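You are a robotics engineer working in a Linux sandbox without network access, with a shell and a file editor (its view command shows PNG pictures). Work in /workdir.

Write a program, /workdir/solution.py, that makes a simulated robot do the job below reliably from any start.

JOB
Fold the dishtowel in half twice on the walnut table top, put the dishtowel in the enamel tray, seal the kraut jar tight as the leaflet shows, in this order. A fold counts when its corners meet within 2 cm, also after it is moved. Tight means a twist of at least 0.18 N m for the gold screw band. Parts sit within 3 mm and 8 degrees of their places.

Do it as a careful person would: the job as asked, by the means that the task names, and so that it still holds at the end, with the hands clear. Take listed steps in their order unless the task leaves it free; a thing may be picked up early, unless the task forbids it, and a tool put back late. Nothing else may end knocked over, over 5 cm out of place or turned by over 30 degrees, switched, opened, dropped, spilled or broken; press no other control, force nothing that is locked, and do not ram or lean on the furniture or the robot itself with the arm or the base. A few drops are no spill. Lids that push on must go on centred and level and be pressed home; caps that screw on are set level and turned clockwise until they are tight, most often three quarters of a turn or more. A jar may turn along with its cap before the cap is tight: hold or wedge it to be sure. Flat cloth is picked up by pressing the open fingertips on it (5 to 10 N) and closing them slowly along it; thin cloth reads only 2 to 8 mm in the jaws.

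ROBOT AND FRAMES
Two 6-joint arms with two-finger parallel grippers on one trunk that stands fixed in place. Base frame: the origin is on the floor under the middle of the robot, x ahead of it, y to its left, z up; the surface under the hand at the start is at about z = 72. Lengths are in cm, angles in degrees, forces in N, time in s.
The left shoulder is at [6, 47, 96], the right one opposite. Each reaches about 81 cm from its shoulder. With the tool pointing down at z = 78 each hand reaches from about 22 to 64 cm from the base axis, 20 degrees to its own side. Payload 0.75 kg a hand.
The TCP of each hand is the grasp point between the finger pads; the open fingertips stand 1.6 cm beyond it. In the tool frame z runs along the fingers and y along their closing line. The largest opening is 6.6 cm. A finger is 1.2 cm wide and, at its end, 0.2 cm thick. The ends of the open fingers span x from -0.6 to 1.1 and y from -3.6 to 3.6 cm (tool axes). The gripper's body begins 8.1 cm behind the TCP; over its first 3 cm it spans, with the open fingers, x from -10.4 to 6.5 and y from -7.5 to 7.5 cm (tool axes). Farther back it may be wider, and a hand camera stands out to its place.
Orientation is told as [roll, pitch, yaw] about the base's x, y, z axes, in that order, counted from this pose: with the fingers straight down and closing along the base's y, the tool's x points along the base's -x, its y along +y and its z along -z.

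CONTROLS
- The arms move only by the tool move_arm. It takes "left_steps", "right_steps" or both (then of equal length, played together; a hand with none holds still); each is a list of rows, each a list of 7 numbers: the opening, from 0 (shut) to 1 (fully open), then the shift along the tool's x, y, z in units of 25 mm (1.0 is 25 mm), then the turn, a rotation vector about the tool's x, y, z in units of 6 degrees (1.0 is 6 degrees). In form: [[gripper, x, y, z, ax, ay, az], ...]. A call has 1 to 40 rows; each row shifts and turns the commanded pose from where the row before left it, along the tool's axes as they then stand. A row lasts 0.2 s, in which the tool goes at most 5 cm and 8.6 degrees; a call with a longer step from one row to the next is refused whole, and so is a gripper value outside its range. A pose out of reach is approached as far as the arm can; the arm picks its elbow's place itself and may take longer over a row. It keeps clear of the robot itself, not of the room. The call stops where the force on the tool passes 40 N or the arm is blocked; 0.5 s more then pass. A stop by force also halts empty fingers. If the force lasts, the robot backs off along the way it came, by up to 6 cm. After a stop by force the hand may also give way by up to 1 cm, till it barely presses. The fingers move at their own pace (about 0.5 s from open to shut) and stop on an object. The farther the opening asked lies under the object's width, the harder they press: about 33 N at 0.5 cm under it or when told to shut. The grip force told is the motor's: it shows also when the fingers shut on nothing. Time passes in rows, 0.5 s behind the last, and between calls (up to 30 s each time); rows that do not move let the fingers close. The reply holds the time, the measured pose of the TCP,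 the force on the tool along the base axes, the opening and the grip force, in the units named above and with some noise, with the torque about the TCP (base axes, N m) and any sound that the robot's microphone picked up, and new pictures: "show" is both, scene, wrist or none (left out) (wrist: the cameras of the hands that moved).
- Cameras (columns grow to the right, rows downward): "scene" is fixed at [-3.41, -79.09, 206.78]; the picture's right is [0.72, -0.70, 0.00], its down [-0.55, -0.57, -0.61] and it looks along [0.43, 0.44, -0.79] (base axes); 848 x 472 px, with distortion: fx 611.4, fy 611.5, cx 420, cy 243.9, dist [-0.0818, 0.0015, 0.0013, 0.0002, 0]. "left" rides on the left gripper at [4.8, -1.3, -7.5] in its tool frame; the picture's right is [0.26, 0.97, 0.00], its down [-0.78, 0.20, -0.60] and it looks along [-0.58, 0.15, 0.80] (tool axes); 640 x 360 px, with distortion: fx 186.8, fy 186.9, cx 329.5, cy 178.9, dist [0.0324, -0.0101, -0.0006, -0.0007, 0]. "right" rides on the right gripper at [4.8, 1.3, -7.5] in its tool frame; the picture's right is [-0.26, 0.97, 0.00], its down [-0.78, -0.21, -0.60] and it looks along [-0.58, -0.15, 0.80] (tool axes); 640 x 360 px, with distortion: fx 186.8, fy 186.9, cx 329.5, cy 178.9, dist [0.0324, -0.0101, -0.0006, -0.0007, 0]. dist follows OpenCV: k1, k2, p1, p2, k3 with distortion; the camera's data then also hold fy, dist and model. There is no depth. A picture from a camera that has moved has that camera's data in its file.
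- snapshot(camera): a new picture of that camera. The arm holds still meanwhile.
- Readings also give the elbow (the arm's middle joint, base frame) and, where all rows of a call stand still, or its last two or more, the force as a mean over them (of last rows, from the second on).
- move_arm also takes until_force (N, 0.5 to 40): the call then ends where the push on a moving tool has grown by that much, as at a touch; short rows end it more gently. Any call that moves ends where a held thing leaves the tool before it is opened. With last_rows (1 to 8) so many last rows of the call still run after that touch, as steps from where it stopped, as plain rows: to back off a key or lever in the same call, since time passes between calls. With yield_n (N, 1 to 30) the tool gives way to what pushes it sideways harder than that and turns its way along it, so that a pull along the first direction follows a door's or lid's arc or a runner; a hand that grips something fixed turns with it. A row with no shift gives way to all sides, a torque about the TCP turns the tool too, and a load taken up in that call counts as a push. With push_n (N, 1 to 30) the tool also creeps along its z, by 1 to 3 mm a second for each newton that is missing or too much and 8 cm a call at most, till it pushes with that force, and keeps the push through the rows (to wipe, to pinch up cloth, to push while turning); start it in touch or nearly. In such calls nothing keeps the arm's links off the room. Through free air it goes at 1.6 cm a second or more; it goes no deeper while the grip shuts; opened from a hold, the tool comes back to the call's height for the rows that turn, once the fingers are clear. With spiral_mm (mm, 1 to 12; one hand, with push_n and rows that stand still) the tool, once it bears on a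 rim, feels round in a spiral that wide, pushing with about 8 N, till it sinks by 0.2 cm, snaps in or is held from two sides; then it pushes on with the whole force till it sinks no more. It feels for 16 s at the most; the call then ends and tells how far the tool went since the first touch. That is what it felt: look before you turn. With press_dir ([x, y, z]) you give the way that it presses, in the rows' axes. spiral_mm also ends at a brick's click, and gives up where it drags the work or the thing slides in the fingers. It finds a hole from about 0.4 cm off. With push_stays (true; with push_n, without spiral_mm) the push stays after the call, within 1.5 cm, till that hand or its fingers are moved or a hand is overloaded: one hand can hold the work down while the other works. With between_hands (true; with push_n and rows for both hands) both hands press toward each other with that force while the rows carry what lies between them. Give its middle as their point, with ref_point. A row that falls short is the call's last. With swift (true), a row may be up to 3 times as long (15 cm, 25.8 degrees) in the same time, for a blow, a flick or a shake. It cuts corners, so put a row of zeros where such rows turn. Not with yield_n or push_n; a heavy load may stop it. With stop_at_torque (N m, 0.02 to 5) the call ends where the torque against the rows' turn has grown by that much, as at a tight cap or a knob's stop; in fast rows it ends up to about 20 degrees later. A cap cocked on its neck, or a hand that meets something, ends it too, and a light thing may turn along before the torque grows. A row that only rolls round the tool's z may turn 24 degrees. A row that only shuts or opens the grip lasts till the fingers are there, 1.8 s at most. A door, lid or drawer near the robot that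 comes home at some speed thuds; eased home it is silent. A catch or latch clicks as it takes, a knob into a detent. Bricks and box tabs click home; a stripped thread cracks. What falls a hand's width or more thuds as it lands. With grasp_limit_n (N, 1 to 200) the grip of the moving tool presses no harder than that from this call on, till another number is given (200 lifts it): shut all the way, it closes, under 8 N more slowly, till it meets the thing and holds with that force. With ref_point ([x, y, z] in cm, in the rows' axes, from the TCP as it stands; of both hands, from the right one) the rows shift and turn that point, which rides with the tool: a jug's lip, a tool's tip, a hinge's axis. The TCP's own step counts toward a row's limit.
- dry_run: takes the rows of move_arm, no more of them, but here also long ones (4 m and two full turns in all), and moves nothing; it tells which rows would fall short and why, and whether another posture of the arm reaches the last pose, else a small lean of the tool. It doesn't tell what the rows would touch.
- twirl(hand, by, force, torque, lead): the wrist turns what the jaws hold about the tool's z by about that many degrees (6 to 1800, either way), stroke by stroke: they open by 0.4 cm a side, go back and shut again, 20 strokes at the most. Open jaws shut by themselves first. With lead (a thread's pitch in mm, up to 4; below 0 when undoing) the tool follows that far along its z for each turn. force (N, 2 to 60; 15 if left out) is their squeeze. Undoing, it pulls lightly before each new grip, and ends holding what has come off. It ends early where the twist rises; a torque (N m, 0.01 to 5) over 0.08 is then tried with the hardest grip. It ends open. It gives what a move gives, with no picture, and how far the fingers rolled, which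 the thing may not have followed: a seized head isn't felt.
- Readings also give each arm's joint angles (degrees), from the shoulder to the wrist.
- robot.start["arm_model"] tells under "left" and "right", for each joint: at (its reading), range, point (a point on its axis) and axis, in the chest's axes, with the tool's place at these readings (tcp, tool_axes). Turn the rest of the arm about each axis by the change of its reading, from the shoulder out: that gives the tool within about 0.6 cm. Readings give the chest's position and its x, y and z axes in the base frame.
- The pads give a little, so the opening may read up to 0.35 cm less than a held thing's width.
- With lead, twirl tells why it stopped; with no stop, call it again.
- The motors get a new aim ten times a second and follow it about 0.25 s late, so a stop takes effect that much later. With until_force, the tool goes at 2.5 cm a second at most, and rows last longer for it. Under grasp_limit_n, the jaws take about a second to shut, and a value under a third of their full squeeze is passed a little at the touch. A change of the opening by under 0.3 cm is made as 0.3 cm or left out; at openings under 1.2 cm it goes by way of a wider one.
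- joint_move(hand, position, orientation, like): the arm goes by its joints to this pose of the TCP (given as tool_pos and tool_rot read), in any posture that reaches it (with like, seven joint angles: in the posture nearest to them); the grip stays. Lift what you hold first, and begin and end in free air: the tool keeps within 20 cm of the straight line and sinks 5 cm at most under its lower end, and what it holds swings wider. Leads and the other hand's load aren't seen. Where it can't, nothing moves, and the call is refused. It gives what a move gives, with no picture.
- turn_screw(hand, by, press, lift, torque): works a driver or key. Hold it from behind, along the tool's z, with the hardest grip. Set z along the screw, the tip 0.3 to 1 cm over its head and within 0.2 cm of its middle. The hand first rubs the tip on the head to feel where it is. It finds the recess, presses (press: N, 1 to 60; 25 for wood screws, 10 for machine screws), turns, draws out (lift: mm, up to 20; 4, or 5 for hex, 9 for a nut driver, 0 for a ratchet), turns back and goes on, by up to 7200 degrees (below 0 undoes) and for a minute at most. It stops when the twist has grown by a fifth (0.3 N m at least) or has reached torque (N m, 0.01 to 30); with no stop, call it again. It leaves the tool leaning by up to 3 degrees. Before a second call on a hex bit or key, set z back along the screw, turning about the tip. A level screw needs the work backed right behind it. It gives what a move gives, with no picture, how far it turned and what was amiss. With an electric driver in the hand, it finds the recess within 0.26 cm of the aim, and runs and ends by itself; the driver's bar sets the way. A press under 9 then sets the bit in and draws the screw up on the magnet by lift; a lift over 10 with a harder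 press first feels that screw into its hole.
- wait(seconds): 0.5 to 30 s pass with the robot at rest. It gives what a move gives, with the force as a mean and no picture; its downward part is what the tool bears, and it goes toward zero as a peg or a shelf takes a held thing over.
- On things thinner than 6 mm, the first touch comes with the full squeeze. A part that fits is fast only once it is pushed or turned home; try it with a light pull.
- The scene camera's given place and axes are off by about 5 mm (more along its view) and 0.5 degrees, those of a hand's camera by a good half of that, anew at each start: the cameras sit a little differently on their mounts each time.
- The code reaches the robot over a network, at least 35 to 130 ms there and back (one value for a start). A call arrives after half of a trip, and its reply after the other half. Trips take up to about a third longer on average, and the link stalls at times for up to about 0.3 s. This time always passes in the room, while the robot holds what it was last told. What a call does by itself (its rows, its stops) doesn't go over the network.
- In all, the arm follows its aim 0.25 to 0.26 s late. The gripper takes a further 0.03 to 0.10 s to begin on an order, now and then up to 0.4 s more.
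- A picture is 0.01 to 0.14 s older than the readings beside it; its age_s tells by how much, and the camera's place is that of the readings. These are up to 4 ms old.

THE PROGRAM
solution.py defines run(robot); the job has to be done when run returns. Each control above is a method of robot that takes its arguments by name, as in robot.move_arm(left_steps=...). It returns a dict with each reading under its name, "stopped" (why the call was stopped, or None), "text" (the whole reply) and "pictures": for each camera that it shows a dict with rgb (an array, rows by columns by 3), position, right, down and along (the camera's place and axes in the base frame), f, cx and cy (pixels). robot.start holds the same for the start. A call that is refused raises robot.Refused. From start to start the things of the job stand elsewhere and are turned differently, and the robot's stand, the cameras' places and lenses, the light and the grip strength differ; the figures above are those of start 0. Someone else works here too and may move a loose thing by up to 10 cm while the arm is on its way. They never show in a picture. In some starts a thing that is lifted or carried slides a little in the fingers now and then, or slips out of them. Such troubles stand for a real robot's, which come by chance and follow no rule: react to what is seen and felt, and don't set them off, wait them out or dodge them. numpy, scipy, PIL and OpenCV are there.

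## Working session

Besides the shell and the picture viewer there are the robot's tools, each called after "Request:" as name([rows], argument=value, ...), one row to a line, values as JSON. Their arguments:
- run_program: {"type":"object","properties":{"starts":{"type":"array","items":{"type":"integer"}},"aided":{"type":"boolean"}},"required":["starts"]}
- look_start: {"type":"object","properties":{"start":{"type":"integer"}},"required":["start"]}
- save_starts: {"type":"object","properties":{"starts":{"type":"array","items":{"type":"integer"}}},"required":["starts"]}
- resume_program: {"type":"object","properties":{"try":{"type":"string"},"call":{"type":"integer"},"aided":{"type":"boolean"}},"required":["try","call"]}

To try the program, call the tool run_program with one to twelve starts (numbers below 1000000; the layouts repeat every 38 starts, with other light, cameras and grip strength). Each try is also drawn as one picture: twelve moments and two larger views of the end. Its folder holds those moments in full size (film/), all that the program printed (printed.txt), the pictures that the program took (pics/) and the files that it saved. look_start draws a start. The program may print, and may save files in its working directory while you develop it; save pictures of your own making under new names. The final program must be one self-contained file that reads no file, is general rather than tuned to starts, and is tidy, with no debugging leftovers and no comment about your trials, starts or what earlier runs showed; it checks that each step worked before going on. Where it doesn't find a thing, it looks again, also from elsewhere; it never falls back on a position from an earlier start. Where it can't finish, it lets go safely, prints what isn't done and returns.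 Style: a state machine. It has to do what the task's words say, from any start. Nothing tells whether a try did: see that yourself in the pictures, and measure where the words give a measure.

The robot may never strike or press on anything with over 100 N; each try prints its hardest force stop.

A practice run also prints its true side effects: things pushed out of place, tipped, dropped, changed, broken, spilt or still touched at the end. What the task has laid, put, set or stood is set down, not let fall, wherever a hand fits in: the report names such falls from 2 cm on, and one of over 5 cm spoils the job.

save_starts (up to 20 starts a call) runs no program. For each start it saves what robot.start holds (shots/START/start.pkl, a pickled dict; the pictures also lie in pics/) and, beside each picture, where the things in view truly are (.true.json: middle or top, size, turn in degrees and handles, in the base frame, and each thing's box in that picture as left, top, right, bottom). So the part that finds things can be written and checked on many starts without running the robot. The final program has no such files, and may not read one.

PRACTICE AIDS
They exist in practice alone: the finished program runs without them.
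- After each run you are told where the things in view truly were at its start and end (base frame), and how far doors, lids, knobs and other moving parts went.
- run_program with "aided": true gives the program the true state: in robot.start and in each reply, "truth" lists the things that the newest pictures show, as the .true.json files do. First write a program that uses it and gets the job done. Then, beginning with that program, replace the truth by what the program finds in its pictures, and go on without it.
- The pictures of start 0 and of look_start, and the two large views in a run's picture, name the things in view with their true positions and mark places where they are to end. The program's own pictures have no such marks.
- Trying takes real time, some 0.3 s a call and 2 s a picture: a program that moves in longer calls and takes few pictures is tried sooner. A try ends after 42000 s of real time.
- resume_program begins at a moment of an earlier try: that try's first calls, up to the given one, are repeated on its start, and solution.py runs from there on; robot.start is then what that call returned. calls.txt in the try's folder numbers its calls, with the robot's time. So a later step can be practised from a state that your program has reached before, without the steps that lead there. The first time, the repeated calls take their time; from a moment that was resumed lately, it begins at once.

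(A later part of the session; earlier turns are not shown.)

```bash
cd /workdir; for s in 0 2 3 4 5 6 7 8 11 13 14; do echo "== $s"; grep -E "^\[1 t0\] \(|spans|shut|lifted|again|REL|slide|width|SHORT|STOP|missed|\] \[ " runs/026_start$s/log.txt | sed 's/\[[0-9]* t[0-9]*\] //; s/ z \[.*//' | cut -c1-200; done
```

```text
== 0
('A', 'G1', (2.5, 2.5), 'under', 9, 'C') 29.5
[ 1.5  1.3 40.  39.9 41.3 38.6]
   SHORT left hand  row 6 (row 6: the arm would meet the robot's body; short by 0.7 cm and 1.0 degrees)
shut 0.58 0.96 in [2.2, 1.9, 2.8, 2.7] u [-1.3, -0.6, 0.2, -0.7]
lifted 0.32 0.93 in [2.6, 2.0, 2.9, 3.3] u [-1.4, -0.6, 0.2, -0.8]
again 0.32 0.33 in [2.3, 2.6, 3.3, 2.8] u [-2.5, -0.1, 0.8, -1.9]
folded REL c0(-1.1,-4.6) c3(-3.0,-3.2) c1(+1.6,-0.4) c2(-1.6,+0.5) max 5.4
slide want(+1.6,+4.6) went(+1.2,+4.3) z0.3,0.3 F6,1 c3down(+0.2,+4.2) moved c3(+0.6,+4.3) c0(+1.0,+4.8) c1(-0.2,+5.4) c2(-0.2,+4.5)
now REL c0(+0.1,-4.8) c3(-2.1,-3.9) c1(+1.6,+0.0) c2(-1.6,+0.0) max 5.5
slide want(+1.5,+4.2) went(+1.2,+4.0) z0.4,0.4 F7,1 c3down(+1.2,+4.0) moved c3(+1.5,+4.2) c0(+1.2,+4.2) c1(+1.3,+3.9) c2(+1.2,+4.1)
now REL c0(+0.1,-4.6) c3(-1.9,-3.7) c1(+1.7,-0.1) c2(-1.7,+0.1) max 5.2
slide want(+1.3,+4.0) went(+0.8,+3.6) z0.4,0.4 F8,2 c3down(+0.7,+3.6) moved c3(+1.2,+3.8) c0(+1.1,+3.8) c1(+1.1,+3.9) c2(+1.1,+3.8)
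now REL c0(+0.1,-4.6) c3(-1.8,-3.8) c1(+1.7,-0.1) c2(-1.7,+0.1) max 5.1
slide want(+1.2,+4.0) went(+0.9,+3.7) z0.4,0.4 F9,3 c3down(+0.9,+3.6) moved c3(+1.0,+4.0) c0(+1.0,+3.9) c1(-0.4,+3.2) c2(+0.9,+3.9)
now REL c0(+0.9,-4.3) c3(-1.0,-3.3) c1(+1.0,-0.4) c2(-1.0,+0.4) max 5.2
slide want(+0.4,+3.6) went(+0.2,+3.4) z0.4,0.4 F7,2 c3down(+0.1,+3.5) moved c3(+0.0,+3.4) c0(-0.6,+3.2) c1(-0.8,+1.9) c2(-1.2,+2.6)
now REL c0(+1.2,-3.4) c3(-0.0,-2.1) c1(+1.2,-0.8) c2(-1.2,+0.8) max 5.3
width 0.36
taken REL c0(+0.7,-4.0) c3(-1.4,-3.5) c1(+1.2,-0.5) c2(-1.2,+0.5) max 4.9
down REL c0(-0.7,-4.1) c3(-2.0,-4.0) c1(+1.6,-0.7) c2(-1.6,+0.7) max 5.1
tray REL c0(-0.6,-3.9) c3(-1.9,-3.9) c1(+1.7,-0.7) c2(-1.7,+0.7) max 5.0
== 2
('A', 'G1', (2.5, 2.2), 'under', 6, 'deep') 24.5
[ 1.5  1.2 40.2 39.7 41.1 38.8]
shut 0.99 0.93 in [2.5, 2.5, 2.5, 3.1] u [-0.9, -1.2, -1.4, -0.9]
lifted 0.36 0.78 in [3.3, 3.1, 3.0, 3.9] u [-1.3, -1.3, -1.5, -1.2]
again 0.36 0.81 in [3.5, 3.8, 4.4, 4.2] u [-1.4, -0.9, -0.3, -1.2]
again 0.36 0.51 in [4.0, 4.4, 5.0, 4.7] u [-1.4, -0.5, 0.3, -1.3]
again 0.36 0.81 in [3.7, 4.4, 5.3, 5.7] u [-1.3, -0.4, 0.7, -0.6]
folded REL c0(-0.9,-3.6) c3(-6.2,+2.5) c1(+1.4,-3.5) c2(-1.3,+3.5) max 9.7
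   SHORT right hand row 13 (row 13: the arm would meet the robot's body; short by 1.0 cm and 1.0 degrees)
== 3
('A', 'G1', (2.5, 2.2), 'one', 6, 'mid') 24.5
[ 1.4  1.  40.  39.3 40.7 38.6]
shut 1.02 0.99 in [2.4, 2.0, 1.9, 2.7] u [-0.8, -3.0, -3.2, -1.3]
lifted 0.82 0.96 in [2.5, 2.8, 2.8, 2.9] u [-1.5, -2.4, -2.5, -1.9]
again 0.4 0.46 in [6.0, 5.9, 6.1, 6.4] u [0.8, 0.5, 0.6, 0.3]
folded REL c0(-2.5,-1.6) c3(-4.2,-1.3) c1(+0.2,-0.4) c2(-0.2,+0.4) max 4.5
slide want(+3.5,+1.4) went(+3.0,+1.0) z0.5,0.2 F3,11 c3down(+3.0,+1.0) moved c3(+3.2,+1.2) c0(+3.1,+1.2) c1(+3.1,+1.3) c2(+3.1,+1.3)
now REL c0(-2.5,-1.7) c3(-4.1,-1.4) c1(+0.2,-0.4) c2(-0.2,+0.4) max 4.4
slide want(+3.4,+1.5) went(+2.9,+1.0) z0.5,0.2 F3,12 c3down(+2.8,+1.1) moved c3(+3.2,+1.4) c0(+3.1,+1.4) c1(+3.1,+1.4) c2(+3.1,+1.4)
now REL c0(-2.5,-1.7) c3(-4.0,-1.4) c1(+0.2,-0.4) c2(-0.2,+0.4) max 4.3
slide want(+3.3,+1.5) went(+2.6,+1.1) z0.4,0.2 F3,12 c3down(+2.5,+1.1) moved c3(+2.9,+1.4) c0(+2.9,+1.3) c1(+2.9,+1.2) c2(+2.9,+1.2)
now REL c0(-2.5,-1.6) c3(-4.0,-1.2) c1(+0.2,-0.4) c2(-0.2,+0.4) max 4.3
slide want(+3.3,+1.4) went(+2.7,+1.2) z0.9,0.1 F3,11 c3down(+2.8,+0.9) moved c3(+3.1,+1.0) c0(+3.1,+0.9) c1(+3.2,+0.6) c2(+3.2,+0.7)
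now REL c0(-2.6,-1.3) c3(-4.1,-0.8) c1(+0.2,-0.4) c2(-0.2,+0.5) max 4.3
slide want(+3.4,+1.1) went(+2.8,+0.6) z0.5,0.1 F3,13 c3down(+2.8,+0.5) moved c3(+3.1,+0.7) c0(+3.0,+0.6) c1(+3.1,+0.4) c2(+3.2,+0.4)
now REL c0(-2.8,-1.2) c3(-4.2,-0.6) c1(+0.1,-0.4) c2(-0.2,+0.4) max 4.3
width 0.38
taken REL c0(-2.9,-1.0) c3(-4.9,-0.1) c1(+0.1,-0.4) c2(-0.1,+0.4) max 5.0
down REL c0(+6.3,+8.3) c3(+4.2,+7.7) c1(+0.1,+0.7) c2(-0.1,-0.7) max 11.0
tray REL c0(+6.5,+8.7) c3(+4.5,+8.1) c1(+0.1,+0.7) c2(-0.1,-0.7) max 11.5
== 4
('A', 'G0', (2.5, 2.2), 'two', 12, 'deep') 24.5
[ 1.4  1.3 40.  39.9 41.3 38.6]
shut 1.08 0.97 in [2.6, 2.1, 2.4, 3.0] u [-0.2, -1.2, -1.2, -0.7]
lifted 0.4 0.84 in [2.7, 2.9, 3.6, 3.3] u [-1.6, -3.2, -3.2, -1.8]
again 0.4 0.4 in [4.5, 5.8, 6.4, 6.6] u [0.1, -0.2, -0.1, 0.3]
folded REL c0(-0.9,-3.4) c3(-3.9,-2.8) c1(+0.0,-0.1) c2(+0.0,+0.1) max 4.9
slide want(+3.2,+2.9) went(+2.1,+2.2) z0.5,0.5 F12,21 c3down(+2.2,+2.1) moved c3(+3.0,+2.8) c0(+2.8,+2.7) c1(+3.0,+2.6) c2(+3.0,+2.6)
now REL c0(-1.1,-3.3) c3(-3.9,-2.6) c1(+0.0,-0.1) c2(+0.0,+0.1) max 4.8
slide want(+3.2,+2.8) went(+2.2,+1.8) z0.5,0.5 F14,22 c3down(+2.2,+1.6) moved c3(+2.9,+2.4) c0(+3.0,+2.4) c1(+2.9,+2.4) c2(+2.9,+2.4)
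now REL c0(-1.0,-3.3) c3(-3.9,-2.6) c1(+0.0,-0.1) c2(+0.0,+0.1) max 4.8
slide want(+3.2,+2.8) went(+2.3,+1.8) z0.5,0.5 F14,23 c3down(+2.3,+1.7) moved c3(+3.0,+2.6) c0(+2.9,+2.6) c1(+2.9,+2.6) c2(+2.9,+2.6)
now REL c0(-1.0,-3.3) c3(-3.8,-2.6) c1(+0.0,-0.1) c2(+0.0,+0.1) max 4.7
slide want(+3.1,+2.8) went(+2.2,+1.6) z0.5,0.5 F15,24 c3down(+2.3,+1.4) moved c3(+3.0,+2.4) c0(+3.0,+2.3) c1(+3.0,+2.4) c2(+3.0,+2.3)
now REL c0(-1.0,-3.4) c3(-3.8,-2.6) c1(+0.0,-0.1) c2(+0.0,+0.1) max 4.6
slide want(+3.1,+2.7) went(+2.1,+1.5) z0.5,0.5 F13,22 c3down(+2.1,+1.5) moved c3(+2.9,+2.4) c0(+2.8,+2.5) c1(+2.9,+2.4) c2(+2.9,+2.4)
now REL c0(-1.1,-3.2) c3(-3.8,-2.5) c1(+0.0,-0.0) c2(+0.0,+0.1) max 4.6
width 0.7
taken REL c0(-1.3,-3.2) c3(-4.2,-2.6) c1(+0.0,-0.1) c2(+0.0,+0.1) max 5.0
down REL c0(+0.3,-1.0) c3(-2.2,-0.6) c1(+1.5,+0.2) c2(-1.5,-0.2) max 4.0
tray REL c0(+0.3,-1.0) c3(-2.2,-0.6) c1(+1.5,+0.2) c2(-1.5,-0.2) max 4.0
== 5
('A', 'G1', (2.5, 2.8), 'one', 10, 'C') 24.5
[ 1.6  1.3 40.1 39.9 41.4 38.6]
shut 0.78 1.0 in [2.7, 2.7, 3.2, 2.7] u [-0.9, -0.7, -0.6, -1.5]
lifted 0.2 0.96 in [2.2, 3.5, 3.9, 1.9] u [-3.1, -0.7, -0.2, -3.4]
again 0.2 0.24 in [2.3, 4.6, 6.2, 2.1] u [-3.0, 0.5, 2.5, -3.3]
again 0.2 0.24 in [2.7, 4.7, 6.2, 3.3] u [-2.8, 0.5, 2.7, -2.5]
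again 0.2 0.24 in [2.8, 5.1, 8.2, 3.6] u [-2.6, 0.9, 4.7, -2.1]
folded REL c0(+5.8,-11.0) c3(-0.5,+6.3) c1(-3.0,-9.1) c2(+3.0,+9.1) max 20.3
   SHORT right hand row 16 (row 16: joint 2 at its end (1 is at the shoulder); short by 2.5 cm and 0.0 degrees)
== 6
('A', 'G0', (2.5, 2.8), 'under', 7, 'mid') 24.5
[ 2.1  1.4 40.2 40.  41.6 38.6]
   STOP stopped in row 2 (left hand): the held thing left the tool; the commanded pose is now the measured one
shut 0.33 0.9 in [2.5, 2.1, 2.5, 2.8] u [0.4, -1.6, -1.4, 0.5]
lifted 0.3 0.88 in [3.9, 2.7, 3.4, 4.3] u [0.6, -1.3, -1.0, 0.7]
again 0.3 0.3 in [5.1, 3.4, 4.5, 5.6] u [0.9, -1.0, -0.4, 0.9]
   SHORT left hand  row 1 (row 1: the arm would meet the other arm; short by 0.3 cm and 0.0 degrees)
    rig.move({L:[way(L,3.8)],R:[way(R,3)]},speed=5,free=False,still=1); drawn('again')
== 7
('A', 'G0', (2.5, 2.5), 'two', 15, 'C') 24.5
[ 1.3  1.4 39.8 39.9 41.2 38.5]
shut 0.74 0.39 in [2.2, 2.0, 2.8, 3.8] u [-0.6, -1.4, -1.1, -0.2]
lifted 0.35 0.39 in [2.5, 2.8, 3.8, 4.2] u [-1.3, -1.7, -1.4, -0.8]
folded REL c0(-2.1,+0.4) c3(-5.4,+1.2) c1(+0.2,-0.3) c2(-0.2,+0.3) max 5.8
   STOP stopped in row 10 (right hand): the force on the tool passed its limit at 40 N (the readings are from after the stop); the commanded pose is now the m
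slide want(+4.7,-1.1) went(+3.8,-1.5) z0.5,0.5 F14,4 c3down(+3.6,-1.3) moved c3(+4.0,-1.4) c0(+3.9,-1.6) c1(+3.9,-1.6) c2(+3.9,-1.6)
now REL c0(-2.1,+0.4) c3(-5.3,+1.4) c1(+0.2,-0.4) c2(-0.2,+0.3) max 5.8
   STOP stopped in row 9 (right hand): the force on the tool passed its limit at 40 N (the readings are from after the stop); the commanded pose is now the me
slide want(+4.6,-1.2) went(+3.6,-1.8) z0.4,0.5 F15,2 c3down(+3.4,-1.7) moved c3(+4.5,-1.5) c0(+4.5,-1.5) c1(+4.5,-1.6) c2(+4.5,-1.8)
now REL c0(-2.1,+0.7) c3(-5.3,+1.7) c1(+0.2,-0.2) c2(-0.2,+0.2) max 5.8
    slide(rig,a,p,v,floor,F,w); rel('now'); peek(rig,a,(105,),floor*6)
  File "solution.py", line 1851, in slide
== 8
('A', 'G1', (2.5, 3.2), 'one', 7, 'deep') 24.5
   STOP stopped in row 3 (right hand): the held thing left the tool; the commanded pose is now the measured one
[ 1.9  1.  40.1 39.3 41.1 38.3]
shut 0.77 1.0 in [2.8, 1.9, 2.0, 3.1] u [1.2, -2.1, -2.1, 0.5]
lifted 0.19 0.94 in [3.8, 2.0, 2.3, 4.4] u [1.7, -2.8, -2.9, 1.1]
again 0.19 0.66 in [6.1, 2.7, 3.2, 6.7] u [3.3, -2.2, -2.2, 2.4]
again 0.19 0.65 in [6.0, 2.8, 3.3, 6.6] u [3.4, -2.2, -2.1, 2.5]
again 0.19 0.48 in [8.2, 4.6, 5.1, 8.7] u [4.6, -0.3, -0.1, 3.5]
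folded REL c0(-7.1,+5.9) c3(-7.2,+4.5) c1(+0.4,+1.0) c2(-0.4,-1.0) max 9.7
slide want(+7.2,-5.2) went(+6.7,-5.1) z0.6,0.6 F8,19 c3down(+7.7,-5.9) moved c3(+8.2,-5.9) c0(+8.5,-6.0) c1(+7.2,-7.5) c2(+6.8,-7.2)
now REL c0(-5.6,+7.2) c3(-6.0,+6.0) c1(+0.6,+0.9) c2(-0.5,-0.9) max 9.6
slide want(+5.8,-6.6) went(+5.9,-6.6) z0.7,0.6 F6,18 c3down(+8.2,-8.2) moved c3(+8.3,-8.3) c0(+9.0,-8.8) c1(+4.6,-11.1) c2(+3.9,-10.3)
now REL c0(-0.9,+9.1) c3(-2.0,+8.3) c1(+0.9,+0.4) c2(-0.9,-0.5) max 9.6
NO REACH right [59.23  4.89 74.8 ] [ 38.  85.   3.  20.  83. -66.]
   SHORT right hand row 2 (row 2: joint 2 at its end (1 is at the shoulder); short by 0.3 cm and 1.0 degrees)
    slide(rig,a,p,v,floor,F,w); rel('now'); peek(rig,a,(105,),floor*6)
== 11
('A', 'G0', (2.5, 3.2), 'two', 12, 'mid') 19.5
[ 1.1  1.1 38.6 38.9 39.7 37.8]
   STOP stopped in row 3 (left hand): the held thing left the tool; the commanded pose is now the measured one
shut 0.29 0.84 in [0.7, 2.3, 2.7, 1.8] u [-0.1, -2.4, -2.3, -0.2]
lifted 0.26 0.77 in [1.0, 2.9, 3.4, 2.3] u [-0.4, -2.2, -1.9, -0.5]
again 0.26 0.38 in [2.1, 4.3, 5.3, 3.6] u [0.2, -0.9, -0.2, -0.0]
folded REL c0(-0.3,+0.7) c3(-3.1,+0.9) c1(+2.0,-0.3) c2(-2.0,+0.3) max 5.3
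   SHORT right hand row 1 (row 1: the arm would meet the robot's body; short by 0.9 cm and 1.0 degrees)
== 13
('A', 'G1', (2.5, 1.8), 'two', 9, 'mid') 19.5
[ 1.4  1.1 39.2 39.4 40.3 38.3]
shut 0.61 1.07 in [1.2, 2.4, 2.7, 2.4] u [-1.3, -2.4, -2.4, -2.5]
lifted 0.29 0.97 in [1.3, 3.4, 4.0, 2.5] u [-2.0, -2.5, -2.4, -3.0]
again 0.29 0.4 in [2.1, 4.8, 5.7, 3.4] u [-1.4, -1.0, -0.4, -2.3]
folded REL c0(+1.6,-3.9) c3(-0.4,-3.6) c1(+0.1,-0.5) c2(-0.0,+0.4) max 4.6
slide want(-0.2,+3.7) went(-0.7,+3.4) z0.2,0.2 F8,2 c3down(-0.8,+3.5) moved c3(-0.8,+3.7) c0(-0.7,+3.6) c1(-0.8,+3.6) c2(-0.8,+3.6)
now REL c0(+1.6,-3.8) c3(-0.5,-3.4) c1(+0.0,-0.4) c2(-0.0,+0.5) max 4.6
slide want(-0.2,+3.6) went(-0.6,+3.5) z0.3,0.3 F8,2 c3down(-0.6,+3.4) moved c3(-0.5,+3.6) c0(-0.6,+3.7) c1(-0.7,+3.6) c2(-0.7,+3.5)
now REL c0(+1.8,-3.7) c3(-0.2,-3.4) c1(+0.1,-0.4) c2(-0.0,+0.4) max 4.5
slide want(-0.4,+3.5) went(-0.7,+3.4) z0.4,0.2 F5,0 c3down(-0.8,+3.4) moved c3(-0.8,+3.5) c0(-0.8,+3.4) c1(-0.7,+3.4) c2(-0.7,+3.4)
now REL c0(+1.7,-3.7) c3(-0.3,-3.3) c1(+0.1,-0.4) c2(-0.0,+0.4) max 4.4
slide want(-0.3,+3.4) went(-0.4,+3.3) z0.3,0.3 F7,3 c3down(-0.4,+3.1) moved c3(-0.3,+3.4) c0(-0.3,+3.4) c1(-0.4,+3.4) c2(-0.4,+3.4)
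now REL c0(+1.8,-3.7) c3(-0.2,-3.3) c1(+0.0,-0.4) c2(-0.1,+0.4) max 4.5
slide want(-0.4,+3.4) went(-0.6,+3.5) z0.4,0.3 F4,-0 c3down(-0.7,+3.4) moved c3(-0.7,+3.5) c0(-0.7,+3.4) c1(-0.6,+3.4) c2(-0.6,+3.5)
now REL c0(+1.7,-3.8) c3(-0.3,-3.2) c1(+0.1,-0.4) c2(-0.0,+0.4) max 4.5
   SHORT right hand row 11 (row 11: the arm would meet the robot's body; short by 1.9 cm and 0.0 degrees)
== 14
('A', 'G0', (2.5, 1.8), 'one', 8, 'deep') 24.5
[ 1.3  1.1 40.2 39.9 41.2 38.9]
   STOP stopped in row 3 (right hand): the held thing left the tool; the commanded pose is now the measured one
shut 0.79 0.83 in [2.2, 2.5, 2.9, 2.4] u [-1.3, -1.8, -1.6, -1.4]
lifted 0.72 0.4 in [3.1, 4.1, 5.0, 3.3] u [-3.2, -0.7, 0.2, -3.0]
folded REL c0(-0.6,+4.8) c3(-2.7,+5.3) c1(+0.8,-1.8) c2(-0.8,+1.8) max 7.9
slide want(+2.0,-5.2) went(+2.2,-4.6) z0.4,0.2 F4,18 c3down(+3.5,-5.1) moved c3(+3.8,-5.5) c0(+3.5,-6.1) c1(+1.6,-6.2) c2(+2.6,-5.9)
now REL c0(+0.8,+4.8) c3(-1.0,+5.9) c1(+0.3,-1.9) c2(-0.3,+1.9) max 7.9
slide want(+0.4,-5.5) went(+1.1,-4.9) z0.3,0.1 F5,19 c3down(+2.2,-5.5) moved c3(+2.3,-6.2) c0(+1.8,-6.6) c1(-0.3,-6.0) c2(+0.9,-6.1)
now REL c0(+2.3,+4.2) c3(+1.0,+5.8) c1(-0.3,-1.9) c2(+0.3,+1.8) max 7.7
slide want(-1.5,-5.2) went(-0.3,-4.5) z0.1,0.0 F6,18 c3down(-0.6,-4.1) moved c3(-0.8,-4.9) c0(-0.7,-4.8) c1(-0.8,-4.8) c2(-0.7,-4.7)
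now REL c0(+2.4,+4.2) c3(+0.9,+5.6) c1(-0.4,-1.9) c2(+0.4,+1.9) max 7.6
NO REACH right [50.53  9.56 74.8 ] [ 44.  84.   4.  24.  79. -63.]
   SHORT right hand row 3 (row 3: joint 2 at its end (1 is at the shoulder); short by 0.6 cm and 2.0 degrees)
    slide(rig,a,p,v,floor,F,w); rel('now'); peek(rig,a,(105,),floor*6)
```

```bash
cd /workdir && ls -la && wc -l src/*.py dev/*.py && cat mk.sh
```

```text
total 204
drwxr-xr-x   9 agent agent   4096 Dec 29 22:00 .
drwxr-xr-x  22 root  root    4096 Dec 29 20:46 ..
drwxr-xr-x   3 agent agent   4096 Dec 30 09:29 dev
-rwxr-xr-x   1 agent agent    172 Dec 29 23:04 mk.sh
-rw-r--r--   1 agent agent    370 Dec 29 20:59 ov.py
-rw-r--r--   1 agent agent  38462 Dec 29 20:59 ov.txt
-rw-r--r--   1 agent agent   1142 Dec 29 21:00 ov2.py
drwxr-xr-x   2 agent agent   4096 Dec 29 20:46 pics
drwxr-xr-x 152 agent agent   4096 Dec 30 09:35 runs
drwxr-xr-x  40 agent agent   4096 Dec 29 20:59 shots
-rw-r--r--   1 agent agent 108191 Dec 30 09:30 solution.py
drwxr-xr-x   2 agent agent   4096 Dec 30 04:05 src
drwxr-xr-x   3 agent agent   4096 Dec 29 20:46 start0
drwxr-xr-x   2 agent agent   4096 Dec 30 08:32 v
   312 src/a_base.py
   270 src/b_view.py
   110 src/c_rig.py
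   212 src/d_body.py
   131 src/e_scene.py
   260 src/f_hand.py
   263 src/g_seal.py
    18 dev/a3.py
    72 dev/cl.py
   137 dev/cl2.py
    75 dev/cl3.py
    55 dev/cl4.py
    13 dev/cm.py
    12 dev/col.py
    43 dev/data.py
    16 dev/e1.py
    26 dev/e2.py
    30 dev/e3.py
    28 dev/e4.py
    40 dev/e5.py
    16 dev/e6.py
    15 dev/fing.py
    26 dev/fr.py
    16 dev/fr2.py
    10 dev/fr3.py
    89 dev/geo.py
    57 dev/harness.py
    15 dev/j1.py
    10 dev/j2.py
     8 dev/k2.py
    22 dev/kin.py
    21 dev/kv.py
    14 dev/lay.py
    17 dev/loc0.py
     5 dev/m1.py
    77 dev/mock.py
    36 dev/mockc.py
    14 dev/mont.py
    17 dev/ortho.py
    11 dev/ortho2.py
    11 dev/ovl.py
    17 dev/pl.py
     6 dev/recal.py
    29 dev/reg.py
    79 dev/sfm.py
     4 dev/src.py
     9 dev/t.py
    14 dev/tcal.py
    18 dev/tcal2.py
    48 dev/vis0.py
    11 dev/x1.py
    10 dev/x10.py
    16 dev/x2.py
    21 dev/x3.py
    19 dev/x4.py
    24 dev/x5.py
    29 dev/x6.py
    19 dev/x7.py
     9 dev/x8.py
    10 dev/x9.py
    71 dev/xlib.py
    15 dev/y1.py
    35 dev/z1.py
  3143 total
#!/bin/sh
# usage: mk.sh DEVFILE...
cd /workdir; (cat src/[a-y]_*.py; cat dev/harness.py; for f in "$@"; do cat dev/$f.py; done) > solution.py; python -c "import solution"
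```

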